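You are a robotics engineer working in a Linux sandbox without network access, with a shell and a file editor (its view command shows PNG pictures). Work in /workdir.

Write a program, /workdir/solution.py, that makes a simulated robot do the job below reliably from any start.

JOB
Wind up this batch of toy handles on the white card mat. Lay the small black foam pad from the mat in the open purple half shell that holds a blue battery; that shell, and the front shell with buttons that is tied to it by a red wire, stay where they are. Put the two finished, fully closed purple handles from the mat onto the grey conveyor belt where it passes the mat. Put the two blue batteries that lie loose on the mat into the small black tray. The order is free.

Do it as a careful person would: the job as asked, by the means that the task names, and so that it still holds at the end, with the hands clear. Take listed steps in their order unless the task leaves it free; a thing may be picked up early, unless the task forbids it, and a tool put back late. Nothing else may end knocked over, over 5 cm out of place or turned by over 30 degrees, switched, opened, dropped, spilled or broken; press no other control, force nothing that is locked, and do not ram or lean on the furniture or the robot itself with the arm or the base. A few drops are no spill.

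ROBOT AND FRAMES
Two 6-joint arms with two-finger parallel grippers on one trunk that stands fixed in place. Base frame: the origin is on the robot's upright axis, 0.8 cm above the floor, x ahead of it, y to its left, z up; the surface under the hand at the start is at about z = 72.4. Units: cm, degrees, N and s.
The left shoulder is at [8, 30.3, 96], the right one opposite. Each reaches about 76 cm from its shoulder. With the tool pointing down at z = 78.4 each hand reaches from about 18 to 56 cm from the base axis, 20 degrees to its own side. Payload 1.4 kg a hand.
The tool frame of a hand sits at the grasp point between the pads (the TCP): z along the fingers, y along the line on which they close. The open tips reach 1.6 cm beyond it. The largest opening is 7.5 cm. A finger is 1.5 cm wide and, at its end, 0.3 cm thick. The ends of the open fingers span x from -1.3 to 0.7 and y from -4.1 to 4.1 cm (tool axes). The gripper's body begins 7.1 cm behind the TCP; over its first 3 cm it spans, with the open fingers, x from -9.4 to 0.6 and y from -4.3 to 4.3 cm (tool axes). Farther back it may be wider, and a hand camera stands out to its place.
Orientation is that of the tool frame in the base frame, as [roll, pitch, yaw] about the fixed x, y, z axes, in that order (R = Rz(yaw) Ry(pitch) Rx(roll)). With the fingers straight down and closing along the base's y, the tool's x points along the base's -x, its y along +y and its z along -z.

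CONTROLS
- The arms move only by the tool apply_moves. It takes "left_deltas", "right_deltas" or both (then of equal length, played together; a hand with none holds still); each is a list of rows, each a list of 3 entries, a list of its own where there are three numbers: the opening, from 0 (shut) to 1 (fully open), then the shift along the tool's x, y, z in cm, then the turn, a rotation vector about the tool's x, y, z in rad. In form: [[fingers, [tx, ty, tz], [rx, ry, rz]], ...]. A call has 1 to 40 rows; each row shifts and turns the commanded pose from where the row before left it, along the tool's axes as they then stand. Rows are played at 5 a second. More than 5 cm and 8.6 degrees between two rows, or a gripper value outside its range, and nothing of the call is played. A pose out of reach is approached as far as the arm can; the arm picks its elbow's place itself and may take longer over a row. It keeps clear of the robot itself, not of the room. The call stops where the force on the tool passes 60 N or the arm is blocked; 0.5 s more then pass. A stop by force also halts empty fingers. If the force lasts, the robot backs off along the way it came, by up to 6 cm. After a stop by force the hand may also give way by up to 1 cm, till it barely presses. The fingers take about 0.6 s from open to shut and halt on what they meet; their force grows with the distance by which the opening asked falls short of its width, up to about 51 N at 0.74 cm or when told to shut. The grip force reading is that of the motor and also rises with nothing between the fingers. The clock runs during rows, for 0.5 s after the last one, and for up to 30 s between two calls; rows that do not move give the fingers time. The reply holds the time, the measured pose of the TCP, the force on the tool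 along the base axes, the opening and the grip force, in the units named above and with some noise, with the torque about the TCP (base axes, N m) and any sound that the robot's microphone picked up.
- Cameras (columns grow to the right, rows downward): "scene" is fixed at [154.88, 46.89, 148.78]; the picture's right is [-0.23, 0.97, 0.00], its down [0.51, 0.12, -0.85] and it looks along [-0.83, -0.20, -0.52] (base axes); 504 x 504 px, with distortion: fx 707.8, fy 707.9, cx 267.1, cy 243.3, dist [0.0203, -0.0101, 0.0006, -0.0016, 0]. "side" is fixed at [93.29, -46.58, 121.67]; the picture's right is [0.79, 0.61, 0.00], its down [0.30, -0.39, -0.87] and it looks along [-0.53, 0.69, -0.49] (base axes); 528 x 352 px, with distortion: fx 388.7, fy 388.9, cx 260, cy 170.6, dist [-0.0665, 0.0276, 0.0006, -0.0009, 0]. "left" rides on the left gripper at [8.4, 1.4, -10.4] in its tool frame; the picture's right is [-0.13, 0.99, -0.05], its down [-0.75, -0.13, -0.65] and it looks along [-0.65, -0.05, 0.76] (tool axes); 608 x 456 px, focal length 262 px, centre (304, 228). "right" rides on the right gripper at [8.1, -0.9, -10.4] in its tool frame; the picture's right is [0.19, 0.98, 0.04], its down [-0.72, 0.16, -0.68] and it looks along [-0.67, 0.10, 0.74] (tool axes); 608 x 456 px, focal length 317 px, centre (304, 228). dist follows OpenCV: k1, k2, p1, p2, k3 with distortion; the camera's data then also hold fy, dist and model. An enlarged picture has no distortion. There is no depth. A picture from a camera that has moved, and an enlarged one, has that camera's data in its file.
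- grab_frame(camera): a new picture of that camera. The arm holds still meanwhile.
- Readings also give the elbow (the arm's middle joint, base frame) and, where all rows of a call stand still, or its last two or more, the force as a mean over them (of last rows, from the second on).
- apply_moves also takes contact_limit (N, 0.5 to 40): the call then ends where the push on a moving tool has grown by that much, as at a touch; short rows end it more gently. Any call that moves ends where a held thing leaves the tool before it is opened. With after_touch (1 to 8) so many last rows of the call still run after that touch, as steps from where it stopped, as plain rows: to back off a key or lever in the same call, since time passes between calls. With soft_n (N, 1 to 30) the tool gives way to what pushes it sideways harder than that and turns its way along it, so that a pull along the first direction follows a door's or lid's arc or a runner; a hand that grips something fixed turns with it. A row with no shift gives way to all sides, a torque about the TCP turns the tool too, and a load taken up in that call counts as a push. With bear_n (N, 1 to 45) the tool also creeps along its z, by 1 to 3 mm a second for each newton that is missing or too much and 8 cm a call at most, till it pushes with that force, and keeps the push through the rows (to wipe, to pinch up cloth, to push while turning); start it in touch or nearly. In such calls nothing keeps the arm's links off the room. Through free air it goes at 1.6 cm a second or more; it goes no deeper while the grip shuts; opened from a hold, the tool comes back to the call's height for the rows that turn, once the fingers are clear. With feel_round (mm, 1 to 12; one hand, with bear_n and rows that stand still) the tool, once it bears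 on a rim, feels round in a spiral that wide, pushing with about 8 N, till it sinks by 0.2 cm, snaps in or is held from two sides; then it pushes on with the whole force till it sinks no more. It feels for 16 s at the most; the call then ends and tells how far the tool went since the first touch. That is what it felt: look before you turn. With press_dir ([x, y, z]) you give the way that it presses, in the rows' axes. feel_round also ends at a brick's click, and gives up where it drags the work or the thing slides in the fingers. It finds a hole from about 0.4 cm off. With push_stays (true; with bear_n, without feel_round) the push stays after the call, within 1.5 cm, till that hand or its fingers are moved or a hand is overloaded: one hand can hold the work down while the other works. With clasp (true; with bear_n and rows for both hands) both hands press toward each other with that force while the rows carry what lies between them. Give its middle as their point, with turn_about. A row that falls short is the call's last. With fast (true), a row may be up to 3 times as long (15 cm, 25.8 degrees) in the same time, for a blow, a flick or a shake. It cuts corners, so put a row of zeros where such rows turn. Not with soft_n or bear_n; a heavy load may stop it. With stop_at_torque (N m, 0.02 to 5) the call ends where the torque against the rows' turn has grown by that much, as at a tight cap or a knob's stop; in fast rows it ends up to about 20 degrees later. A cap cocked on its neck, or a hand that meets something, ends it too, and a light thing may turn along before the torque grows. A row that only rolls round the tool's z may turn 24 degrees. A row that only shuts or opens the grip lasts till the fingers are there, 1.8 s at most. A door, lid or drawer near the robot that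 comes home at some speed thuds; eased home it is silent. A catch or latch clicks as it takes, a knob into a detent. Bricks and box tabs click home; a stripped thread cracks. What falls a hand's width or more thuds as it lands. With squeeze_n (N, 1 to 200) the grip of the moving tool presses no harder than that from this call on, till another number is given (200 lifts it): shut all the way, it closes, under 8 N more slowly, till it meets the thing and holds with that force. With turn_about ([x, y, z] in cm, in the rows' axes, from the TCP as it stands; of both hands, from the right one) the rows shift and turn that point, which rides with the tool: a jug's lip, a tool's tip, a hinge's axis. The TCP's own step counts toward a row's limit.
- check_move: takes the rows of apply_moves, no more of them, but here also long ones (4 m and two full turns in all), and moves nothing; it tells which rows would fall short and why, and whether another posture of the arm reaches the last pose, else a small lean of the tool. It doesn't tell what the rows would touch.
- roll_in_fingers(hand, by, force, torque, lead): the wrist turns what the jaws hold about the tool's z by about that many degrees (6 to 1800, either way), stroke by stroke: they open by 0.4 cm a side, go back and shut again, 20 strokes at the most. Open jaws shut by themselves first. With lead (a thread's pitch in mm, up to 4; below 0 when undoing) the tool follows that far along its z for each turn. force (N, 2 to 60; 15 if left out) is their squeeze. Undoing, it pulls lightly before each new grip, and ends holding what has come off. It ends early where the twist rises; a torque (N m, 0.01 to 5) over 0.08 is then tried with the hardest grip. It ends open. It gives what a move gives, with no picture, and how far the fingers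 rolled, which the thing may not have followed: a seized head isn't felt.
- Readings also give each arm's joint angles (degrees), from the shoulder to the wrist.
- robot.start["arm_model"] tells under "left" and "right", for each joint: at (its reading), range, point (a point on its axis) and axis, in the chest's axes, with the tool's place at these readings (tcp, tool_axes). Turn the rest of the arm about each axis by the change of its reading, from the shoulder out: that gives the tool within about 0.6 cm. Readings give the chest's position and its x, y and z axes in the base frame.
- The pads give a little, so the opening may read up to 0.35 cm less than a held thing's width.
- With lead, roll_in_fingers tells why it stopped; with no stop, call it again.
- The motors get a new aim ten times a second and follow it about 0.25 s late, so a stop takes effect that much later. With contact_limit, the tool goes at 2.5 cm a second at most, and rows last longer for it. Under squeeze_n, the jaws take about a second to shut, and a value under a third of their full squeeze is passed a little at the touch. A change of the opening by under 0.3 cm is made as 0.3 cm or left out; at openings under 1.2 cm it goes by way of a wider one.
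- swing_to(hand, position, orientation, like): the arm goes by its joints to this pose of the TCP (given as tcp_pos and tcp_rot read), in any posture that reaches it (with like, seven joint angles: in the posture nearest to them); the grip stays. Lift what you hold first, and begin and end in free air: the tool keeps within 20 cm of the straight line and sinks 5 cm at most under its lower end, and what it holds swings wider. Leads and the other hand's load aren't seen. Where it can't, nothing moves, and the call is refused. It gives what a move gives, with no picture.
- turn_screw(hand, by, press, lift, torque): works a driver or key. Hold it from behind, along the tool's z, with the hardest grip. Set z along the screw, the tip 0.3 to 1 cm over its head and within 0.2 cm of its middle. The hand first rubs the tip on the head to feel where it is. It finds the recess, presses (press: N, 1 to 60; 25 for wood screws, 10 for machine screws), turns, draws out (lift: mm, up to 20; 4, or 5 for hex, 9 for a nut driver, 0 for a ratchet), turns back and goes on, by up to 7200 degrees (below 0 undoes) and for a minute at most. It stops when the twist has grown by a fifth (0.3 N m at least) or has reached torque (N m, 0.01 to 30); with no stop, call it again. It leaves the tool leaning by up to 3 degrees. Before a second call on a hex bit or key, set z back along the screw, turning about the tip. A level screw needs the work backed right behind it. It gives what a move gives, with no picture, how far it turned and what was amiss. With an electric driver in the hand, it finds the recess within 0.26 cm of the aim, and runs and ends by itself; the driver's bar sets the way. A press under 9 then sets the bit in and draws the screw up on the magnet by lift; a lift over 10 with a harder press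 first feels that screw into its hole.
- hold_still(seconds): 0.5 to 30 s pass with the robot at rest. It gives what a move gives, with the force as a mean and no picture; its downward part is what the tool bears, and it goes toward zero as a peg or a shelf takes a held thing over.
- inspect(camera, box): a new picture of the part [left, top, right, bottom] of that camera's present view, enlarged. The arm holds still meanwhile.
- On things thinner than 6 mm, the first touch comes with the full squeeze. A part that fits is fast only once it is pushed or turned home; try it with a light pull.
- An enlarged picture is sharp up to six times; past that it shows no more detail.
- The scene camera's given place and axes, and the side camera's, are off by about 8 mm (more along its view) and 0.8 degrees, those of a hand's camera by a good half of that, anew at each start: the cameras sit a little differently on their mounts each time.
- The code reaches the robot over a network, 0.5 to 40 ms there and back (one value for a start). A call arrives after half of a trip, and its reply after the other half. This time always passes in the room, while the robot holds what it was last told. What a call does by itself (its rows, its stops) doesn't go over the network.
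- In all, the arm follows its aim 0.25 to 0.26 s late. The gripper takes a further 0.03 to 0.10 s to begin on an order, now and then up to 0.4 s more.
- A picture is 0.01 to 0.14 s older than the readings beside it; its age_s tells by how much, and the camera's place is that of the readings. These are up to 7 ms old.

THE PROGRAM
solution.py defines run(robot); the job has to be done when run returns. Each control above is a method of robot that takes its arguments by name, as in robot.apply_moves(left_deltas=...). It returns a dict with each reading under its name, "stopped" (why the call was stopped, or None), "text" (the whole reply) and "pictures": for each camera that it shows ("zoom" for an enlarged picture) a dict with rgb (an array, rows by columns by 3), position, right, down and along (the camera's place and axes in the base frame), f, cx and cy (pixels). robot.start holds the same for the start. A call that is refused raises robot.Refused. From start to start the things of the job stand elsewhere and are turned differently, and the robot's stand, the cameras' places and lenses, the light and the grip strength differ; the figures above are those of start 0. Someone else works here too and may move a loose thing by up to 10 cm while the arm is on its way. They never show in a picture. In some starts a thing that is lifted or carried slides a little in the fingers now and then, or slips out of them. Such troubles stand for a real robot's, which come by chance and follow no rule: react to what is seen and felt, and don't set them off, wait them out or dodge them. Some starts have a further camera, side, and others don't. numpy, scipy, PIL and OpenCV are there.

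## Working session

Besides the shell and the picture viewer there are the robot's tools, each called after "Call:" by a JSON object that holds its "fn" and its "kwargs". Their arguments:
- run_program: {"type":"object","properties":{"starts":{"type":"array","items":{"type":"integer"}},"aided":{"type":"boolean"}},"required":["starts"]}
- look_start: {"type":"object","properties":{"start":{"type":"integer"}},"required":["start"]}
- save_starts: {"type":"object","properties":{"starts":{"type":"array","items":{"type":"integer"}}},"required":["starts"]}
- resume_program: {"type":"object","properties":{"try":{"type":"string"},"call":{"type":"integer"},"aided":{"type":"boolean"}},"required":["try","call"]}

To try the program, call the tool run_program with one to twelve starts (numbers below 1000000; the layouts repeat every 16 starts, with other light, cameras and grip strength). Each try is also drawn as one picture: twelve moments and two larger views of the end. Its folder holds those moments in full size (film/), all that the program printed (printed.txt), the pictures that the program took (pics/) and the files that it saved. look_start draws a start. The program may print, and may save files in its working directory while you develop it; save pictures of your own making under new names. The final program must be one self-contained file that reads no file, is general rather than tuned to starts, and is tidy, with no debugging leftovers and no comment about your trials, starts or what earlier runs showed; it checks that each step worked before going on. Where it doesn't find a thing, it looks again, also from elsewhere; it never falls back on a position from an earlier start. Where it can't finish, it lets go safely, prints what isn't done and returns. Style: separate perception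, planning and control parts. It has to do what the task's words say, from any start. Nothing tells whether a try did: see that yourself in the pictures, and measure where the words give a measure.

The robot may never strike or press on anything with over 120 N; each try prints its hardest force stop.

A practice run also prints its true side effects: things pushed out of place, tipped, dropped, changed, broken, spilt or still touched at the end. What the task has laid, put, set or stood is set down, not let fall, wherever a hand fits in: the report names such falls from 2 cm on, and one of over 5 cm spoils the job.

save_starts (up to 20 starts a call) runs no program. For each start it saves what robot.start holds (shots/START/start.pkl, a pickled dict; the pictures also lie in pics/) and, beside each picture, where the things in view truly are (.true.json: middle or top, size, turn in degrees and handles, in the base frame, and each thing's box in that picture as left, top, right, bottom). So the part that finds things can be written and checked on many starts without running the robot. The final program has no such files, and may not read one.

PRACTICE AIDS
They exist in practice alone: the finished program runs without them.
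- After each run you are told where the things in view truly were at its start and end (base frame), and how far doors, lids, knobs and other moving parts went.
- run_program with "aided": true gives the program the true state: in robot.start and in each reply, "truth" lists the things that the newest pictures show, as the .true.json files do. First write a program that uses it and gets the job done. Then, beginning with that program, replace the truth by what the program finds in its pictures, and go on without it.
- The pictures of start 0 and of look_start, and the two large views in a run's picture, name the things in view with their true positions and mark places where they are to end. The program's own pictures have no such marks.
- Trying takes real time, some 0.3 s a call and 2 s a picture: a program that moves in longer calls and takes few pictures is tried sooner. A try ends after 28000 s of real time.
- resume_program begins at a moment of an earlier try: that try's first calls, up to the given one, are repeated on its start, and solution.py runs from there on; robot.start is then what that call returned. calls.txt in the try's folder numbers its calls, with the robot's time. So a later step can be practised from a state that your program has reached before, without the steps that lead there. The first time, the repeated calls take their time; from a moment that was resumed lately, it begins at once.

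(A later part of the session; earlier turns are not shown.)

View /workdir/view/a.png

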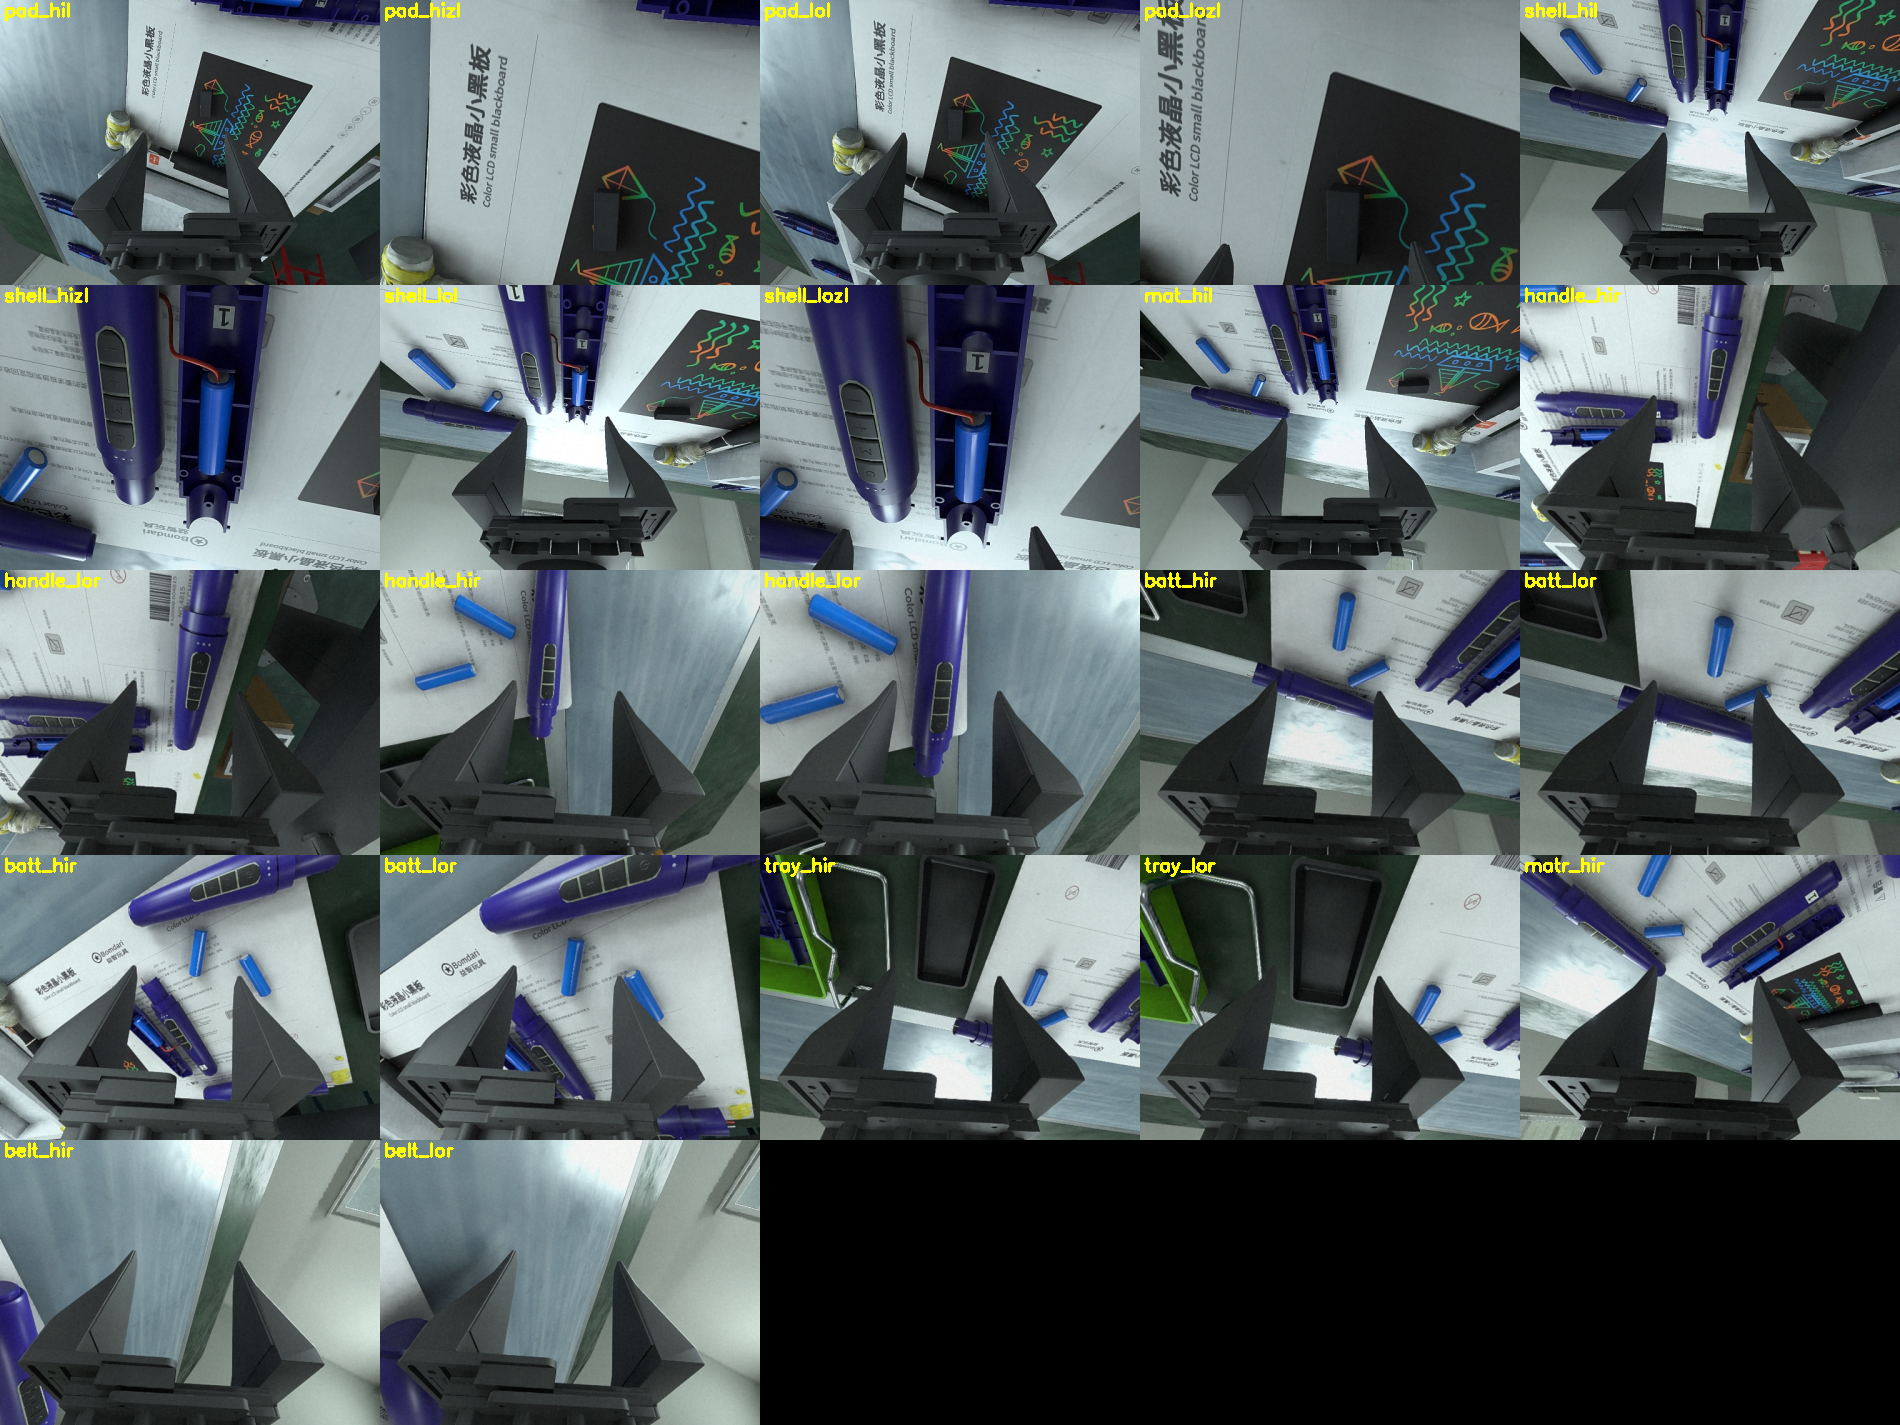

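Call:
{"fn": "run_program", "kwargs": {"starts": [0,1,2,19,5,6,7,8,9,13,14,15], "aided": true}}

```text
start 0: the program ran to its end; ended at 70 s after 62 calls; force stops 0; side effects: none; picture: runs/005_start0/film.png
truly, at the start (base frame, cm): foam pad middle [41.5, 39.0, 73.1]; toy handle number one middle [39.2, 27.1, 73.2], turned -76.0 degrees; finished handle number twelve middle [52.2, 17.5, 74.1], turned 180.0 degrees; conveyor belt top [69.0, 28.5, 72.3], turned -85.0 degrees; finished handle number fourteen middle [27.3, 16.2, 74.1], turned 7.0 degrees; spare battery middle [37.1, 12.7, 73.2], turned 40.0 degrees; small parts tray top [29.8, -3.1, 72.6], turned 178.0 degrees; spare battery middle [42.7, 12.1, 73.2], turned 38.0 degrees; small parts tray middle [29.8, -3.1, 73.2], turned 178.0 degrees; crumpled wad of tape middle [26.9, 5.0, 72.6], turned -10.0 degrees; crumpled wad of tape middle [30.4, 5.1, 72.6], turned -123.0 degrees; card mat top [38.2, 29.9, 72.5], turned -83.0 degrees; battery middle [40.3, 27.4, 73.6], turned -76.0 degrees; battery lead middle [36.9, 24.7, 73.5]; toy handle number one minus button middle [37.5, 22.6, 74.5], slid to -0.0 (shut 0.0, open 0.1); flat strip of tape middle [23.1, 30.9, 72.6], turned -53.0 degrees
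truly, at the end (base frame, cm): foam pad middle [41.5, 39.0, 73.1]; toy handle number one middle [39.2, 27.1, 73.2], turned -76.0 degrees; finished handle number twelve middle [52.2, 17.5, 74.1], turned 180.0 degrees; conveyor belt top [69.0, 28.5, 72.3], turned -85.0 degrees; finished handle number fourteen middle [27.3, 16.2, 74.1], turned 7.0 degrees; spare battery middle [37.1, 12.7, 73.2], turned 40.0 degrees; small parts tray top [29.8, -3.1, 72.6], turned 178.0 degrees; spare battery middle [42.7, 12.1, 73.2], turned 38.0 degrees; crumpled wad of tape middle [23.8, 54.1, 77.3], turned -13.0 degrees; speed dial middle [47.8, -44.2, 79.2], turned to 0.0 degrees (shut -90.0, open 90.0); stop button middle [47.3, -39.1, 78.7], slid to -0.0 (shut 0.0, open 0.4); direction switch middle [48.2, -48.9, 79.2], turned to -30.0 degrees (shut -30.0, open 30.0); flat strip of tape middle [24.2, 51.5, 72.6], turned -100.0 degrees; start button middle [46.9, -35.3, 78.7], slid to -0.0 (shut 0.0, open 0.4); main switch middle [48.7, -53.6, 79.2], turned to 45.0 degrees (shut -45.0, open 45.0); flat strip of tape middle [23.1, 30.9, 72.6], turned -53.0 degrees
truly, parts that move: toy handle number one minus button slides from 0 (shut) to 1 (open) mm: -0 at the start, -0 to -0 on the way, -0 at the end; finished handle number fourteen minus button slides from 0 (shut) to 1 (open) mm: -0 at the start, -0 to -0 on the way, -0 at the end; finished handle number fourteen plus button slides from 0 (shut) to 1 (open) mm: -0 at the start, -0 to -0 on the way, -0 at the end; finished handle number fourteen mode button slides from 0 (shut) to 1 (open) mm: -0 at the start, -0 to -0 on the way, -0 at the end; finished handle number fourteen power button slides from 0 (shut) to 1 (open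) mm: -0 at the start, -0 to -0 on the way, -0 at the end; toy handle number one plus button slides from 0 (shut) to 1 (open) mm: -0 at the start, -0 to -0 on the way, -0 at the end; toy handle number one mode button slides from 0 (shut) to 1 (open) mm: -0 at the start, -0 to -0 on the way, -0 at the end; toy handle number one power button slides from 0 (shut) to 1 (open) mm: -0 at the start, -0 to -0 on the way, -0 at the end

start 1: the program ran to its end; ended at 74 s after 65 calls; force stops 0; side effects: none; picture: runs/005_start1/film.png
truly, at the start (base frame, cm): foam pad middle [41.7, 25.3, 75.3]; toy handle number one middle [37.1, 14.0, 75.5], turned -87.0 degrees; finished handle number twelve middle [24.4, 4.9, 76.4], turned -176.0 degrees; conveyor belt top [66.9, 9.6, 74.5], turned -96.0 degrees; finished handle number fourteen middle [48.8, 4.0, 76.4], turned 161.0 degrees; spare battery middle [36.4, 2.1, 75.4], turned -132.0 degrees; small parts tray top [34.6, -12.8, 74.8], turned -99.0 degrees; spare battery middle [29.4, 5.2, 75.4], turned -5.0 degrees; card mat top [36.7, 16.9, 74.8], turned -94.0 degrees; battery middle [38.2, 14.0, 75.8], turned -87.0 degrees; finished handle number twelve power button middle [24.5, 2.9, 78.3], slid to -0.0 (shut 0.0, open 0.1); battery lead middle [34.4, 12.0, 75.7]; flat strip of tape middle [21.9, 20.8, 74.8], turned -64.0 degrees; toy handle number one minus button middle [34.6, 9.9, 76.8], slid to -0.0 (shut 0.0, open 0.1); finished handle number twelve mode button middle [24.4, 4.3, 78.2], slid to -0.0 (shut 0.0, open 0.1); toy handle number one plus button middle [35.9, 9.9, 76.8], slid to -0.0 (shut 0.0, open 0.1)
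truly, at the end (base frame, cm): foam pad middle [41.7, 25.3, 75.3]; toy handle number one middle [37.1, 14.0, 75.5], turned -87.0 degrees; finished handle number twelve middle [24.4, 4.9, 76.4], turned -176.0 degrees; conveyor belt top [66.9, 9.6, 74.5], turned -96.0 degrees; finished handle number fourteen middle [48.8, 4.0, 76.4], turned 161.0 degrees; spare battery middle [36.4, 2.1, 75.4], turned -132.0 degrees; small parts tray top [34.6, -12.8, 74.8], turned -99.0 degrees; spare battery middle [29.4, 5.2, 75.4], turned -5.0 degrees; start button middle [32.9, -49.3, 81.0], slid to -0.0 (shut 0.0, open 0.4); crumpled wad of tape middle [27.0, 43.7, 79.6], turned -24.0 degrees; stop button middle [32.5, -53.1, 81.0], slid to -0.0 (shut 0.0, open 0.4); speed dial middle [32.0, -58.3, 81.5], turned to 0.0 degrees (shut -90.0, open 90.0); reset button middle [37.0, -56.9, 81.0], slid to -0.0 (shut 0.0, open 0.4); spare back shell middle [28.0, -38.3, 75.5], turned 84.0 degrees; direction switch middle [31.5, -63.0, 81.5], turned to -30.0 degrees (shut -30.0, open 30.0); flat strip of tape middle [26.9, 41.0, 74.8], turned -111.0 degrees
truly, parts that move: finished handle number twelve power button slides from 0 (shut) to 1 (open) mm: -0 at the start, -0 to -0 on the way, -0 at the end; toy handle number one minus button slides from 0 (shut) to 1 (open) mm: -0 at the start, -0 to -0 on the way, -0 at the end; finished handle number twelve mode button slides from 0 (shut) to 1 (open) mm: -0 at the start, -0 to -0 on the way, -0 at the end; toy handle number one plus button slides from 0 (shut) to 1 (open) mm: -0 at the start, -0 to -0 on the way, -0 at the end; finished handle number twelve plus button slides from 0 (shut) to 1 (open) mm: -0 at the start, -0 to -0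 on the way, -0 at the end; finished handle number twelve minus button slides from 0 (shut) to 1 (open) mm: -0 at the start, -0 to -0 on the way, -0 at the end; start button slides from 0 (shut) to 4 (open) mm: -0 at the start, -0 to -0 on the way, -0 at the end; toy handle number one mode button slides from 0 (shut) to 1 (open) mm: -0 at the start, -0 to -0 on the way, -0 at the end

start 2: the program ran to its end; ended at 73 s after 67 calls; force stops 0; side effects: none; picture: runs/005_start2/film.png
truly, at the start (base frame, cm): foam pad middle [48.8, 14.4, 81.6]; toy handle number one middle [44.3, 1.9, 81.8], turned -85.0 degrees; finished handle number twelve middle [57.0, -3.6, 82.8], turned -22.0 degrees; conveyor belt top [76.8, -1.7, 80.7], turned -94.0 degrees; finished handle number fourteen middle [29.4, -7.6, 82.8], turned -8.0 degrees; spare battery middle [37.6, -12.3, 81.7], turned 37.0 degrees; small parts tray top [44.8, -26.7, 81.0], turned -91.0 degrees; spare battery middle [49.8, -16.4, 81.7], turned -148.0 degrees; flat strip of tape middle [27.6, 8.8, 81.0], turned -62.0 degrees; finished handle number fourteen minus button middle [29.1, -9.6, 84.4], slid to -0.0 (shut 0.0, open 0.1); finished handle number fourteen plus button middle [29.3, -8.3, 84.5], slid to -0.0 (shut 0.0, open 0.1); finished handle number fourteen power button middle [29.8, -5.4, 84.8], slid to -0.0 (shut 0.0, open 0.1); finished handle number fourteen mode button middle [29.5, -6.9, 84.7], slid to -0.0 (shut 0.0, open 0.1); crumpled wad of tape middle [27.2, -19.8, 81.1], turned -19.0 degrees; crumpled wad of tape middle [31.0, -20.4, 81.1], turned -132.0 degrees; battery lead middle [41.4, -0.3, 82.0]
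truly, at the end (base frame, cm): foam pad middle [48.8, 14.4, 81.6]; toy handle number one middle [44.3, 1.9, 81.8], turned -85.0 degrees; finished handle number twelve middle [57.0, -3.6, 82.8], turned -22.0 degrees; conveyor belt top [76.8, -1.7, 80.7], turned -94.0 degrees; finished handle number fourteen middle [29.4, -7.6, 82.8], turned -8.0 degrees; spare battery middle [37.6, -12.3, 81.7], turned 37.0 degrees; small parts tray top [44.8, -26.7, 81.0], turned -91.0 degrees; spare battery middle [49.8, -16.4, 81.7], turned -148.0 degrees; crumpled wad of tape middle [32.3, 33.8, 86.3], turned -22.0 degrees; spare back shell middle [36.6, -46.5, 81.8], turned 85.0 degrees; shell tray middle [37.6, -48.5, 83.1], turned -95.0 degrees; spare back shell middle [39.6, -42.7, 81.8], turned -95.0 degrees; cracked back shell middle [38.6, -50.9, 81.8], turned -95.0 degrees; spare back shell middle [35.6, -54.7, 81.8], turned 85.0 degrees; flat strip of tape middle [32.3, 30.9, 81.0], turned -109.0 degrees; wire tool rest middle [45.2, -35.8, 83.4], turned -92.0 degrees
truly, parts that move: finished handle number fourteen minus button slides from 0 (shut) to 1 (open) mm: -0 at the start, -0 to -0 on the way, -0 at the end; finished handle number fourteen plus button slides from 0 (shut) to 1 (open) mm: -0 at the start, -0 to -0 on the way, -0 at the end; finished handle number fourteen power button slides from 0 (shut) to 1 (open) mm: -0 at the start, -0 to -0 on the way, -0 at the end; finished handle number fourteen mode button slides from 0 (shut) to 1 (open) mm: -0 at the start, -0 to -0 on the way, -0 at the end; toy handle number one minus button slides from 0 (shut) to 1 (open) mm: -0 at the start, -0 to -0 on the way, -0 at the end; toy handle number one plus button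 slides from 0 (shut) to 1 (open) mm: -0 at the start, -0 to -0 on the way, -0 at the end; toy handle number one power button slides from 0 (shut) to 1 (open) mm: -0 at the start, -0 to -0 on the way, -0 at the end; toy handle number one mode button slides from 0 (shut) to 1 (open) mm: -0 at the start, -0 to -0 on the way, -0 at the end

start 19: the program ran to its end; ended at 79 s after 65 calls; force stops 0; side effects: none; picture: runs/005_start19/film.png
truly, at the start (base frame, cm): foam pad middle [42.4, 31.4, 72.3]; toy handle number one middle [39.0, 20.0, 72.5], turned -82.0 degrees; finished handle number twelve middle [25.5, 14.8, 73.4], turned 11.0 degrees; conveyor belt top [68.2, 18.4, 71.6], turned -90.0 degrees; finished handle number fourteen middle [51.4, 8.7, 73.4], turned -4.0 degrees; spare battery middle [34.3, 8.5, 72.5], turned -24.0 degrees; small parts tray top [40.9, -6.3, 71.9], turned -89.0 degrees; spare battery middle [33.8, 2.8, 72.5], turned -51.0 degrees; crumpled wad of tape middle [28.1, -0.6, 72.0], turned -128.0 degrees; crumpled wad of tape middle [24.8, -0.3, 71.9], turned -15.0 degrees; finished handle number twelve minus button middle [25.9, 13.0, 74.9], slid to -0.0 (shut 0.0, open 0.1); finished handle number twelve plus button middle [25.7, 14.2, 75.0], slid to -0.0 (shut 0.0, open 0.1); small parts tray middle [40.9, -6.3, 72.5], turned -89.0 degrees; finished handle number twelve mode button middle [25.4, 15.4, 75.1], slid to -0.0 (shut 0.0, open 0.1); finished handle number twelve power button middle [25.2, 16.8, 75.2], slid to -0.0 (shut 0.0, open 0.1); wire tool rest middle [41.7, -13.7, 74.3], turned -88.0 degrees
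truly, at the end (base frame, cm): foam pad middle [42.4, 31.4, 72.3]; toy handle number one middle [39.0, 20.0, 72.5], turned -82.0 degrees; finished handle number twelve middle [25.5, 14.8, 73.4], turned 11.0 degrees; conveyor belt top [68.2, 18.4, 71.6], turned -90.0 degrees; finished handle number fourteen middle [51.4, 8.7, 73.4], turned -4.0 degrees; spare battery middle [34.3, 8.5, 72.5], turned -24.0 degrees; small parts tray top [40.9, -6.3, 71.9], turned -89.0 degrees; spare battery middle [33.8, 2.8, 72.5], turned -51.0 degrees; crumpled wad of tape middle [26.6, 48.0, 76.6], turned -18.0 degrees; stop button middle [40.3, -45.4, 77.9], slid to -0.0 (shut 0.0, open 0.4); start button middle [40.3, -41.7, 77.9], slid to -0.0 (shut 0.0, open 0.4); speed dial middle [40.2, -50.5, 78.4], turned to 0.0 degrees (shut -90.0, open 90.0); direction switch middle [40.2, -55.1, 78.4], turned to -30.0 degrees (shut -30.0, open 30.0); reset button middle [44.9, -48.7, 77.9], slid to -0.0 (shut 0.0, open 0.4); main switch middle [40.1, -59.7, 78.4], turned to 45.0 degrees (shut -45.0, open 45.0); flat strip of tape middle [26.7, 45.4, 71.9], turned -105.0 degrees
truly, parts that move: finished handle number twelve minus button slides from 0 (shut) to 1 (open) mm: -0 at the start, -0 to -0 on the way, -0 at the end; finished handle number twelve plus button slides from 0 (shut) to 1 (open) mm: -0 at the start, -0 to -0 on the way, -0 at the end; finished handle number twelve mode button slides from 0 (shut) to 1 (open) mm: -0 at the start, -0 to -0 on the way, -0 at the end; finished handle number twelve power button slides from 0 (shut) to 1 (open) mm: -0 at the start, -0 to -0 on the way, -0 at the end; toy handle number one minus button slides from 0 (shut) to 1 (open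) mm: -0 at the start, -0 to -0 on the way, -0 at the end; toy handle number one plus button slides from 0 (shut) to 1 (open) mm: -0 at the start, -0 to -0 on the way, -0 at the end; stop button slides from 0 (shut) to 4 (open) mm: -0 at the start, -0 to -0 on the way, -0 at the end; start button slides from 0 (shut) to 4 (open) mm: -0 at the start, -0 to -0 on the way, -0 at the end

start 5: the program ran to its end; ended at 74 s after 65 calls; force stops 0; side effects: none; picture: runs/005_start5/film.png
truly, at the start (base frame, cm): foam pad middle [44.9, 25.0, 74.6]; toy handle number one middle [40.2, 13.9, 74.7], turned -88.0 degrees; finished handle number twelve middle [26.9, 6.4, 75.6], turned 2.0 degrees; conveyor belt top [69.6, 9.1, 73.8], turned -97.0 degrees; finished handle number fourteen middle [51.8, 0.2, 75.6], turned 5.0 degrees; spare battery middle [32.6, -4.6, 74.7], turned 157.0 degrees; small parts tray top [28.1, -12.5, 74.1], turned 81.0 degrees; spare battery middle [35.5, 4.9, 74.7], turned -5.0 degrees; toy handle number one minus button middle [37.6, 9.9, 76.0], slid to -0.0 (shut 0.0, open 0.1); toy handle number one plus button middle [38.9, 9.8, 76.1], slid to -0.0 (shut 0.0, open 0.1); battery lead middle [37.5, 12.0, 75.0]; toy handle number one mode button middle [40.1, 9.8, 76.1], slid to -0.0 (shut 0.0, open 0.1); battery middle [41.3, 13.9, 75.1], turned -88.0 degrees; toy handle number one power button middle [41.6, 9.8, 76.2], slid to -0.0 (shut 0.0, open 0.1); front shell middle [39.5, 9.8, 75.1], turned -92.0 degrees; card mat top [39.8, 16.8, 74.0], turned -95.0 degrees
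truly, at the end (base frame, cm): foam pad middle [44.9, 25.0, 74.6]; toy handle number one middle [40.2, 13.9, 74.7], turned -88.0 degrees; finished handle number twelve middle [26.9, 6.4, 75.6], turned 2.0 degrees; conveyor belt top [69.6, 9.1, 73.8], turned -97.0 degrees; finished handle number fourteen middle [51.8, 0.2, 75.6], turned 5.0 degrees; spare battery middle [32.6, -4.6, 74.7], turned 157.0 degrees; small parts tray top [28.1, -12.5, 74.1], turned 81.0 degrees; spare battery middle [35.5, 4.9, 74.7], turned -5.0 degrees; start button middle [34.9, -48.6, 80.2], slid to -0.0 (shut 0.0, open 0.4); stop button middle [34.5, -52.3, 80.2], slid to -0.0 (shut 0.0, open 0.4); crumpled wad of tape middle [30.7, 43.4, 78.8], turned -25.0 degrees; speed dial middle [33.9, -57.4, 80.7], turned to 0.0 degrees (shut -90.0, open 90.0); reset button middle [38.9, -56.1, 80.2], slid to -0.0 (shut 0.0, open 0.4); direction switch middle [33.4, -62.0, 80.7], turned to -30.0 degrees (shut -30.0, open 30.0); spare back shell middle [30.3, -37.2, 74.8], turned 74.0 degrees; flat strip of tape middle [30.6, 40.8, 74.1], turned -112.0 degrees
truly, parts that move: toy handle number one minus button slides from 0 (shut) to 1 (open) mm: -0 at the start, -0 to -0 on the way, -0 at the end; toy handle number one plus button slides from 0 (shut) to 1 (open) mm: -0 at the start, -0 to -0 on the way, -0 at the end; toy handle number one mode button slides from 0 (shut) to 1 (open) mm: -0 at the start, -0 to -0 on the way, -0 at the end; toy handle number one power button slides from 0 (shut) to 1 (open) mm: -0 at the start, -0 to -0 on the way, -0 at the end; finished handle number twelve power button slides from 0 (shut) to 1 (open) mm: -0 at the start, -0 to -0 on the way, -0 at the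 end; start button slides from 0 (shut) to 4 (open) mm: -0 at the start, -0 to -0 on the way, -0 at the end; speed dial turns from -90 (shut) to 90 (open) degrees: 0 at the start, 0 to 0 on the way, 0 at the end; direction switch turns from -30 (shut) to 30 (open) degrees: -30 at the start, -30 to -30 on the way, -30 at the end

start 6: the program ran to its end; ended at 71 s after 65 calls; force stops 0; side effects: none; picture: runs/005_start6/film.png
truly, at the start (base frame, cm): foam pad middle [47.9, 21.6, 81.7]; toy handle number one middle [45.1, 8.7, 81.9], turned -77.0 degrees; finished handle number twelve middle [59.5, -5.3, 82.9], turned 5.0 degrees; conveyor belt top [77.8, 9.5, 80.9], turned -86.0 degrees; finished handle number fourteen middle [32.5, -3.9, 82.9], turned 5.0 degrees; spare battery middle [44.5, -9.2, 81.8], turned 121.0 degrees; small parts tray top [49.4, -21.0, 81.2], turned 95.0 degrees; spare battery middle [54.0, -6.0, 81.8], turned 170.0 degrees; finished handle number fourteen minus button middle [32.7, -6.0, 84.6], slid to -0.0 (shut 0.0, open 0.1); finished handle number fourteen plus button middle [32.6, -4.6, 84.7], slid to -0.0 (shut 0.0, open 0.1); finished handle number fourteen mode button middle [32.5, -3.3, 84.8], slid to -0.0 (shut 0.0, open 0.1); crumpled wad of tape middle [31.2, -15.2, 81.2], turned -11.0 degrees; finished handle number fourteen power button middle [32.3, -1.7, 84.9], slid to -0.0 (shut 0.0, open 0.1); crumpled wad of tape middle [34.9, -15.3, 81.3], turned -124.0 degrees; flat strip of tape middle [27.6, 13.2, 81.2], turned -54.0 degrees; toy handle number one minus button middle [43.2, 3.8, 83.3], slid to -0.0 (shut 0.0, open 0.1)
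truly, at the end (base frame, cm): foam pad middle [47.9, 21.6, 81.7]; toy handle number one middle [45.1, 8.7, 81.9], turned -77.0 degrees; finished handle number twelve middle [59.5, -5.3, 82.9], turned 5.0 degrees; conveyor belt top [77.8, 9.5, 80.9], turned -86.0 degrees; finished handle number fourteen middle [32.5, -3.9, 82.9], turned 5.0 degrees; spare battery middle [44.5, -9.2, 81.8], turned 121.0 degrees; small parts tray top [49.4, -21.0, 81.2], turned 95.0 degrees; spare battery middle [54.0, -6.0, 81.8], turned 170.0 degrees; crumpled wad of tape middle [28.9, 38.7, 86.4], turned -14.0 degrees; flat strip of tape middle [29.3, 35.8, 81.2], turned -101.0 degrees; foam tray middle [42.1, 52.0, 83.6], turned -83.0 degrees; spare back shell middle [44.4, -40.7, 81.9], turned 91.0 degrees; spare back shell middle [44.4, -49.0, 81.9], turned 91.0 degrees; shell tray middle [45.7, -42.6, 83.3], turned -89.0 degrees; round parts dish middle [40.8, 64.5, 86.9], turned -86.0 degrees; cracked back shell middle [47.0, -44.9, 81.9], turned -89.0 degrees
truly, parts that move: finished handle number fourteen minus button slides from 0 (shut) to 1 (open) mm: -0 at the start, -0 to -0 on the way, -0 at the end; finished handle number fourteen plus button slides from 0 (shut) to 1 (open) mm: -0 at the start, -0 to -0 on the way, -0 at the end; finished handle number fourteen mode button slides from 0 (shut) to 1 (open) mm: -0 at the start, -0 to -0 on the way, -0 at the end; finished handle number fourteen power button slides from 0 (shut) to 1 (open) mm: -0 at the start, -0 to -0 on the way, -0 at the end; toy handle number one minus button slides from 0 (shut) to 1 (open) mm: -0 at the start, -0 to -0 on the way, -0 at the end; toy handle number one plus button slides from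 0 (shut) to 1 (open) mm: -0 at the start, -0 to -0 on the way, -0 at the end; toy handle number one power button slides from 0 (shut) to 1 (open) mm: -0 at the start, -0 to -0 on the way, -0 at the end; toy handle number one mode button slides from 0 (shut) to 1 (open) mm: -0 at the start, -0 to -0 on the way, -0 at the end

start 7: the program ran to its end; ended at 70 s after 64 calls; force stops 0; side effects: none; picture: runs/005_start7/film.png
truly, at the start (base frame, cm): foam pad middle [34.7, 61.6, 85.0]; toy handle number one middle [40.2, 49.0, 85.2], turned -41.0 degrees; finished handle number twelve middle [60.1, 48.0, 86.2], turned 30.0 degrees; conveyor belt top [67.3, 69.6, 84.1], turned -50.0 degrees; finished handle number fourteen middle [35.2, 31.9, 86.2], turned 44.0 degrees; spare battery middle [46.6, 29.5, 85.1], turned -109.0 degrees; small parts tray top [54.4, 15.2, 84.4], turned 41.0 degrees; spare battery middle [60.0, 38.8, 85.1], turned -39.0 degrees; crumpled wad of tape middle [46.2, 22.6, 84.5], turned -88.0 degrees; crumpled wad of tape middle [42.9, 20.4, 84.5], turned 25.0 degrees; finished handle number fourteen minus button middle [36.7, 30.3, 87.9], slid to -0.0 (shut 0.0, open 0.1); finished handle number fourteen plus button middle [35.7, 31.3, 88.1], slid to -0.0 (shut 0.0, open 0.1); finished handle number fourteen mode button middle [34.7, 32.3, 88.2], slid to -0.0 (shut 0.0, open 0.1); small parts tray middle [54.4, 15.2, 85.2], turned 41.0 degrees; finished handle number fourteen power button middle [33.6, 33.5, 88.3], slid to -0.0 (shut 0.0, open 0.1); toy handle number one minus button middle [41.5, 43.7, 86.6], slid to -0.0 (shut 0.0, open 0.1)
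truly, at the end (base frame, cm): foam pad middle [34.7, 61.6, 85.0]; toy handle number one middle [40.2, 49.0, 85.2], turned -41.0 degrees; finished handle number twelve middle [60.1, 48.0, 86.2], turned 30.0 degrees; conveyor belt top [67.3, 69.6, 84.1], turned -50.0 degrees; finished handle number fourteen middle [35.2, 31.9, 86.2], turned 44.0 degrees; spare battery middle [46.6, 29.5, 85.1], turned -109.0 degrees; small parts tray top [54.4, 15.2, 84.4], turned 41.0 degrees; spare battery middle [60.0, 38.8, 85.1], turned -39.0 degrees; finished handle number fourteen minus button middle [36.7, 30.3, 87.9], slid to -0.0 (shut 0.0, open 0.1); finished handle number fourteen plus button middle [35.7, 31.3, 88.1], slid to -0.0 (shut 0.0, open 0.1); finished handle number fourteen mode button middle [34.7, 32.3, 88.2], slid to -0.0 (shut 0.0, open 0.1); finished handle number fourteen power button middle [33.6, 33.5, 88.3], slid to -0.0 (shut 0.0, open 0.1); crumpled wad of tape middle [42.9, 20.4, 84.5], turned 25.0 degrees; crumpled wad of tape middle [46.2, 22.6, 84.5], turned -88.0 degrees; flat strip of tape middle [22.6, 42.2, 84.4], turned -18.0 degrees; small parts tray middle [54.4, 15.2, 85.2], turned 41.0 degrees
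truly, parts that move: finished handle number fourteen minus button slides from 0 (shut) to 1 (open) mm: -0 at the start, -0 to -0 on the way, -0 at the end; finished handle number fourteen plus button slides from 0 (shut) to 1 (open) mm: -0 at the start, -0 to -0 on the way, -0 at the end; finished handle number fourteen mode button slides from 0 (shut) to 1 (open) mm: -0 at the start, -0 to -0 on the way, -0 at the end; finished handle number fourteen power button slides from 0 (shut) to 1 (open) mm: -0 at the start, -0 to -0 on the way, -0 at the end; toy handle number one minus button slides from 0 (shut) to 1 (open) mm: -0 at the start, -0 to -0 on the way, -0 at the end; toy handle number one plus button slides from 0 (shut) to 1 (open) mm: -0 at the start, -0 to -0 on the way, -0 at the end; toy handle number one mode button slides from 0 (shut) to 1 (open) mm: -0 at the start, -0 to -0 on the way, -0 at the end; toy handle number one power button slides from 0 (shut) to 1 (open) mm: -0 at the start, -0 to -0 on the way, -0 at the end

start 8: the program ran to its end; ended at 71 s after 65 calls; force stops 0; side effects: none; picture: runs/005_start8/film.png
truly, at the start (base frame, cm): foam pad middle [44.7, 33.6, 82.8]; toy handle number one middle [41.2, 20.5, 83.0], turned -80.0 degrees; finished handle number twelve middle [28.1, 8.4, 84.0], turned -172.0 degrees; conveyor belt top [74.6, 19.7, 82.0], turned -89.0 degrees; finished handle number fourteen middle [54.8, 5.9, 84.0], turned -170.0 degrees; spare battery middle [47.8, 7.1, 82.9], turned -78.0 degrees; small parts tray top [35.0, -10.8, 82.3], turned -86.0 degrees; spare battery middle [39.6, 10.6, 83.0], turned -23.0 degrees; shell tray middle [39.4, -31.3, 84.4], turned -87.0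 degrees; spare back shell middle [38.1, -29.3, 83.0], turned 93.0 degrees; cracked back shell middle [40.8, -33.6, 83.0], turned -87.0 degrees; spare back shell middle [40.7, -25.1, 83.0], turned -87.0 degrees; spare back shell middle [38.2, -37.8, 83.1], turned 92.0 degrees; wire tool rest middle [45.5, -17.7, 84.8], turned -87.0 degrees; start button middle [44.9, -49.6, 89.1], slid to -0.0 (shut 0.0, open 0.4); small parts tray middle [35.0, -10.8, 83.0], turned -86.0 degrees
truly, at the end (base frame, cm): foam pad middle [44.7, 33.6, 82.8]; toy handle number one middle [41.2, 20.5, 83.0], turned -80.0 degrees; finished handle number twelve middle [28.1, 8.4, 84.0], turned -172.0 degrees; conveyor belt top [74.6, 19.7, 82.0], turned -89.0 degrees; finished handle number fourteen middle [54.8, 5.9, 84.0], turned -170.0 degrees; spare battery middle [47.8, 7.1, 82.9], turned -78.0 degrees; small parts tray top [35.0, -10.8, 82.3], turned -86.0 degrees; spare battery middle [39.6, 10.6, 83.0], turned -23.0 degrees; crumpled wad of tape middle [26.2, 51.9, 87.6], turned -17.0 degrees; flat strip of tape middle [26.5, 48.9, 82.3], turned -104.0 degrees; start button middle [44.9, -49.6, 89.1], slid to -0.0 (shut 0.0, open 0.4); stop button middle [45.0, -53.7, 89.1], slid to -0.0 (shut 0.0, open 0.4); spare back shell middle [38.2, -37.8, 83.1], turned 92.0 degrees; speed dial middle [45.1, -59.5, 89.7], turned to 0.0 degrees (shut -90.0, open 90.0); cracked back shell middle [40.8, -33.6, 83.0], turned -87.0 degrees; shell tray middle [39.4, -31.3, 84.4], turned -87.0 degrees
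truly, parts that move: start button slides from 0 (shut) to 4 (open) mm: -0 at the start, -0 to -0 on the way, -0 at the end; toy handle number one minus button slides from 0 (shut) to 1 (open) mm: -0 at the start, -0 to -0 on the way, -0 at the end; finished handle number twelve minus button slides from 0 (shut) to 1 (open) mm: -0 at the start, -0 to -0 on the way, -0 at the end; toy handle number one plus button slides from 0 (shut) to 1 (open) mm: -0 at the start, -0 to -0 on the way, -0 at the end; finished handle number twelve plus button slides from 0 (shut) to 1 (open) mm: -0 at the start, -0 to -0 on the way, -0 at the end; stop button slides from 0 (shut) to 4 (open) mm: -0 at the start, -0 to -0 on the way, -0 at the end; speed dial turns from -90 (shut) to 90 (open) degrees: 0 at the start, 0 to 0 on the way, 0 at the end; toy handle number one power button slides from 0 (shut) to 1 (open) mm: -0 at the start, -0 to -0 on the way, -0 at the end

start 9: the program ran to its end; ended at 74 s after 67 calls; force stops 0; side effects: none; picture: runs/005_start9/film.png
truly, at the start (base frame, cm): foam pad middle [48.1, 33.4, 83.4]; toy handle number one middle [43.3, 20.6, 83.6], turned -85.0 degrees; finished handle number twelve middle [56.0, 11.2, 84.6], turned -179.0 degrees; conveyor belt top [76.7, 16.5, 82.5], turned -94.0 degrees; finished handle number fourteen middle [28.2, 10.8, 84.6], turned -7.0 degrees; spare battery middle [47.2, 4.5, 83.5], turned -160.0 degrees; small parts tray top [42.5, -9.2, 82.8], turned -87.0 degrees; spare battery middle [37.9, 8.6, 83.5], turned -24.0 degrees; shell tray middle [35.7, -31.6, 85.0], turned -95.0 degrees; spare back shell middle [37.8, -25.6, 83.6], turned -95.0 degrees; spare back shell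 middle [34.7, -29.6, 83.6], turned 85.0 degrees; cracked back shell middle [36.8, -34.1, 83.6], turned -95.0 degrees; spare back shell middle [33.7, -38.0, 83.6], turned 84.0 degrees; wire tool rest middle [43.9, -18.1, 85.4], turned -92.0 degrees; finished handle number fourteen power button middle [28.5, 13.1, 86.7], slid to -0.0 (shut 0.0, open 0.1); finished handle number fourteen mode button middle [28.3, 11.5, 86.5], slid to -0.0 (shut 0.0, open 0.1)
truly, at the end (base frame, cm): foam pad middle [48.1, 33.4, 83.4]; toy handle number one middle [43.3, 20.6, 83.6], turned -85.0 degrees; finished handle number twelve middle [56.0, 11.2, 84.6], turned -179.0 degrees; conveyor belt top [76.7, 16.5, 82.5], turned -94.0 degrees; finished handle number fourteen middle [28.2, 10.8, 84.6], turned -7.0 degrees; spare battery middle [47.2, 4.5, 83.5], turned -160.0 degrees; small parts tray top [42.5, -9.2, 82.8], turned -87.0 degrees; spare battery middle [37.9, 8.6, 83.5], turned -24.0 degrees; crumpled wad of tape middle [31.3, 53.5, 88.2], turned -22.0 degrees; start button middle [40.1, -50.1, 89.7], slid to -0.0 (shut 0.0, open 0.4); stop button middle [39.8, -54.3, 89.7], slid to -0.0 (shut 0.0, open 0.4); flat strip of tape middle [31.3, 50.5, 82.8], turned -109.0 degrees; speed dial middle [39.4, -60.0, 90.3], turned to 0.0 degrees (shut -90.0, open 90.0); spare back shell middle [33.7, -38.0, 83.6], turned 84.0 degrees; reset button middle [44.9, -58.3, 89.7], slid to -0.0 (shut 0.0, open 0.4); direction switch middle [39.0, -65.3, 90.3], turned to -30.0 degrees (shut -30.0, open 30.0)
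truly, parts that move: finished handle number fourteen power button slides from 0 (shut) to 1 (open) mm: -0 at the start, -0 to -0 on the way, -0 at the end; finished handle number fourteen mode button slides from 0 (shut) to 1 (open) mm: -0 at the start, -0 to -0 on the way, -0 at the end; finished handle number fourteen plus button slides from 0 (shut) to 1 (open) mm: -0 at the start, -0 to -0 on the way, -0 at the end; finished handle number fourteen minus button slides from 0 (shut) to 1 (open) mm: -0 at the start, -0 to -0 on the way, -0 at the end; toy handle number one minus button slides from 0 (shut) to 1 (open) mm: -0 at the start, -0 to -0 on the way, -0 at the end; start button slides from 0 (shut) to 4 (open) mm: -0 at the start, -0 to -0 on the way, -0 at the end; stop button slides from 0 (shut) to 4 (open) mm: -0 at the start, -0 to -0 on the way, -0 at the end; speed dial turns from -90 (shut) to 90 (open) degrees: 0 at the start, 0 to 0 on the way, 0 at the end

start 13: the program ran to its end; ended at 69 s after 68 calls; force stops 0; side effects: none; picture: runs/005_start13/film.png
truly, at the start (base frame, cm): foam pad middle [51.5, 29.7, 81.7]; toy handle number one middle [49.4, 16.7, 81.9], turned -74.0 degrees; finished handle number twelve middle [37.0, 4.6, 82.9], turned -168.0 degrees; conveyor belt top [82.0, 19.0, 80.9], turned -83.0 degrees; finished handle number fourteen middle [63.1, 6.6, 82.9], turned 170.0 degrees; spare battery middle [44.1, 2.1, 81.9], turned 9.0 degrees; small parts tray top [55.6, -12.6, 81.2], turned -85.0 degrees; spare battery middle [48.8, 1.0, 81.9], turned -164.0 degrees; flat strip of tape middle [31.7, 20.4, 81.2], turned -51.0 degrees; finished handle number twelve power button middle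 [37.5, 2.5, 84.9], slid to -0.0 (shut 0.0, open 0.1); finished handle number twelve mode button middle [37.2, 4.0, 84.8], slid to -0.0 (shut 0.0, open 0.1); crumpled wad of tape middle [36.6, -7.8, 81.2], turned -8.0 degrees; finished handle number twelve plus button middle [36.9, 5.3, 84.7], slid to -0.0 (shut 0.0, open 0.1); finished handle number twelve minus button middle [36.6, 6.7, 84.6], slid to -0.0 (shut 0.0, open 0.1); crumpled wad of tape middle [40.4, -7.6, 81.3], turned -121.0 degrees; crumpled wad of tape middle [31.8, 45.8, 86.4], turned -11.0 degrees
truly, at the end (base frame, cm): foam pad middle [51.5, 29.7, 81.7]; toy handle number one middle [49.4, 16.7, 81.9], turned -74.0 degrees; finished handle number twelve middle [37.0, 4.6, 82.9], turned -168.0 degrees; conveyor belt top [82.0, 19.0, 80.9], turned -83.0 degrees; finished handle number fourteen middle [63.1, 6.6, 82.9], turned 170.0 degrees; spare battery middle [44.1, 2.1, 81.9], turned 9.0 degrees; small parts tray top [55.6, -12.6, 81.2], turned -85.0 degrees; spare battery middle [48.8, 1.0, 81.9], turned -164.0 degrees; crumpled wad of tape middle [31.8, 45.8, 86.4], turned -11.0 degrees; flat strip of tape middle [32.3, 43.0, 81.2], turned -98.0 degrees; foam tray middle [44.4, 59.8, 83.6], turned -80.0 degrees; flat strip of tape middle [31.7, 20.4, 81.2], turned -51.0 degrees; spare back shell middle [52.8, -40.5, 82.0], turned 100.0 degrees; round parts dish middle [42.5, 72.2, 87.0], turned -83.0 degrees; spare back shell middle [51.6, -32.3, 82.0], turned 100.0 degrees; shell tray middle [53.1, -34.0, 83.3], turned -80.0 degrees
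truly, parts that move: finished handle number twelve power button slides from 0 (shut) to 1 (open) mm: -0 at the start, -0 to -0 on the way, -0 at the end; finished handle number twelve mode button slides from 0 (shut) to 1 (open) mm: -0 at the start, -0 to -0 on the way, -0 at the end; finished handle number twelve plus button slides from 0 (shut) to 1 (open) mm: -0 at the start, -0 to -0 on the way, -0 at the end; finished handle number twelve minus button slides from 0 (shut) to 1 (open) mm: -0 at the start, -0 to -0 on the way, -0 at the end; toy handle number one power button slides from 0 (shut) to 1 (open) mm: -0 at the start, -0 to -0 on the way, -0 at the end; toy handle number one mode button slides from 0 (shut) to 1 (open) mm: -0 at the start, -0 to -0 on the way, -0 at the end; toy handle number one plus button slides from 0 (shut) to 1 (open) mm: -0 at the start, -0 to -0 on the way, -0 at the end; toy handle number one minus button slides from 0 (shut) to 1 (open) mm: -0 at the start, -0 to -0 on the way, -0 at the end

start 14: the program ran to its end; ended at 69 s after 67 calls; force stops 0; side effects: none; picture: runs/005_start14/film.png
truly, at the start (base frame, cm): foam pad middle [50.6, 37.5, 84.1]; toy handle number one middle [47.8, 24.0, 84.3], turned -77.0 degrees; finished handle number twelve middle [33.4, 17.3, 85.4], turned -173.0 degrees; conveyor belt top [81.9, 25.1, 83.3], turned -85.0 degrees; finished handle number fourteen middle [61.5, 13.2, 85.4], turned 177.0 degrees; spare battery middle [41.9, 6.7, 84.3], turned 106.0 degrees; small parts tray top [50.4, -6.9, 83.6], turned -89.0 degrees; spare battery middle [53.0, 10.5, 84.3], turned 92.0 degrees; spare back shell middle [47.5, -26.7, 84.4], turned 97.0 degrees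; shell tray middle [49.0, -28.5, 85.8], turned -83.0 degrees; spare back shell middle [48.2, -35.3, 84.4], turned 96.0 degrees; cracked back shell middle [50.5, -30.8, 84.4], turned -83.0 degrees; spare back shell middle [49.8, -22.1, 84.4], turned -83.0 degrees; finished handle number twelve minus button middle [33.1, 19.5, 87.1], slid to -0.0 (shut 0.0, open 0.1); finished handle number twelve plus button middle [33.3, 18.1, 87.2], slid to -0.0 (shut 0.0, open 0.1); finished handle number twelve mode button middle [33.5, 16.7, 87.3], slid to -0.0 (shut 0.0, open 0.1)
truly, at the end (base frame, cm): foam pad middle [50.6, 37.5, 84.1]; toy handle number one middle [47.8, 24.0, 84.3], turned -77.0 degrees; finished handle number twelve middle [33.4, 17.3, 85.4], turned -173.0 degrees; conveyor belt top [81.9, 25.1, 83.3], turned -85.0 degrees; finished handle number fourteen middle [61.5, 13.2, 85.4], turned 177.0 degrees; spare battery middle [41.9, 6.7, 84.3], turned 106.0 degrees; small parts tray top [50.4, -6.9, 83.6], turned -89.0 degrees; spare battery middle [53.0, 10.5, 84.3], turned 92.0 degrees; crumpled wad of tape middle [30.7, 55.1, 89.0], turned -13.0 degrees; flat strip of tape middle [31.1, 52.1, 83.6], turned -100.0 degrees; flat strip of tape middle [29.5, 28.6, 83.6], turned -53.0 degrees; spare back shell middle [48.2, -35.3, 84.4], turned 96.0 degrees; finished handle number twelve minus button middle [33.1, 19.5, 87.1], slid to -0.0 (shut 0.0, open 0.1); start button middle [55.6, -47.3, 90.6], slid to -0.0 (shut 0.0, open 0.4); finished handle number twelve plus button middle [33.3, 18.1, 87.2], slid to -0.0 (shut 0.0, open 0.1); stop button middle [55.9, -51.6, 90.6], slid to -0.0 (shut 0.0, open 0.4)
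truly, parts that move: finished handle number twelve minus button slides from 0 (shut) to 1 (open) mm: -0 at the start, -0 to -0 on the way, -0 at the end; finished handle number twelve plus button slides from 0 (shut) to 1 (open) mm: -0 at the start, -0 to -0 on the way, -0 at the end; finished handle number twelve mode button slides from 0 (shut) to 1 (open) mm: -0 at the start, -0 to -0 on the way, -0 at the end; finished handle number twelve power button slides from 0 (shut) to 1 (open) mm: -0 at the start, -0 to -0 on the way, -0 at the end; toy handle number one minus button slides from 0 (shut) to 1 (open) mm: -0 at the start, -0 to -0 on the way, -0 at the end; toy handle number one plus button slides from 0 (shut) to 1 (open) mm: -0 at the start, -0 to -0 on the way, -0 at the end; start button slides from 0 (shut) to 4 (open) mm: -0 at the start, -0 to -0 on the way, -0 at the end; toy handle number one power button slides from 0 (shut) to 1 (open) mm: -0 at the start, -0 to -0 on the way, -0 at the end

start 15: the program ran to its end; ended at 77 s after 68 calls; force stops 0; side effects: none; picture: runs/005_start15/film.png
truly, at the start (base frame, cm): foam pad middle [44.6, 37.4, 83.4]; toy handle number one middle [40.6, 24.3, 83.6], turned -82.0 degrees; finished handle number twelve middle [23.6, 12.9, 84.6], turned -3.0 degrees; conveyor belt top [74.3, 22.2, 82.5], turned -91.0 degrees; finished handle number fourteen middle [54.3, 11.8, 84.6], turned -176.0 degrees; spare battery middle [32.6, 8.4, 83.5], turned -164.0 degrees; small parts tray top [42.6, -6.2, 82.8], turned -87.0 degrees; spare battery middle [46.4, 12.0, 83.5], turned -5.0 degrees; cracked back shell middle [38.1, -30.0, 83.6], turned -89.0 degrees; shell tray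 middle [36.8, -27.7, 85.0], turned -89.0 degrees; spare back shell middle [35.6, -25.7, 83.6], turned 91.0 degrees; spare back shell middle [35.4, -34.2, 83.6], turned 91.0 degrees; spare back shell middle [38.3, -21.4, 83.6], turned -89.0 degrees; wire tool rest middle [43.6, -14.4, 85.6], turned -88.0 degrees; toy handle number one minus button middle [38.2, 19.5, 85.0], slid to -0.0 (shut 0.0, open 0.1); finished handle number twelve power button middle [23.8, 15.2, 86.7], slid to -0.0 (shut 0.0, open 0.1)
truly, at the end (base frame, cm): foam pad middle [44.6, 37.4, 83.4]; toy handle number one middle [40.6, 24.3, 83.6], turned -82.0 degrees; finished handle number twelve middle [23.6, 12.9, 84.6], turned -3.0 degrees; conveyor belt top [74.3, 22.2, 82.5], turned -91.0 degrees; finished handle number fourteen middle [54.3, 11.8, 84.6], turned -176.0 degrees; spare battery middle [32.6, 8.4, 83.5], turned -164.0 degrees; small parts tray top [42.6, -6.2, 82.8], turned -87.0 degrees; spare battery middle [46.4, 12.0, 83.5], turned -5.0 degrees; crumpled wad of tape middle [26.6, 56.6, 88.2], turned -19.0 degrees; start button middle [41.7, -46.8, 89.8], slid to -0.0 (shut 0.0, open 0.4); stop button middle [41.6, -51.1, 89.8], slid to -0.0 (shut 0.0, open 0.4); flat strip of tape middle [26.7, 53.6, 82.8], turned -106.0 degrees; speed dial middle [41.5, -56.9, 90.3], turned to 0.0 degrees (shut -90.0, open 90.0); spare back shell middle [35.4, -34.2, 83.6], turned 91.0 degrees; flat strip of tape middle [23.0, 30.6, 82.8], turned -59.0 degrees; reset button middle [46.9, -54.9, 89.8], slid to -0.0 (shut 0.0, open 0.4)
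truly, parts that move: toy handle number one minus button slides from 0 (shut) to 1 (open) mm: -0 at the start, -0 to -0 on the way, -0 at the end; finished handle number twelve power button slides from 0 (shut) to 1 (open) mm: -0 at the start, -0 to -0 on the way, -0 at the end; toy handle number one plus button slides from 0 (shut) to 1 (open) mm: -0 at the start, -0 to -0 on the way, -0 at the end; toy handle number one mode button slides from 0 (shut) to 1 (open) mm: -0 at the start, -0 to -0 on the way, -0 at the end; finished handle number twelve mode button slides from 0 (shut) to 1 (open) mm: -0 at the start, -0 to -0 on the way, -0 at the end; toy handle number one power button slides from 0 (shut) to 1 (open) mm: -0 at the start, -0 to -0 on the way, -0 at the end; stop button slides from 0 (shut) to 4 (open) mm: -0 at the start, -0 to -0 on the way, -0 at the end; speed dial turns from -90 (shut) to 90 (open) degrees: 0 at the start, 0 to 0 on the way, 0 at the end
```

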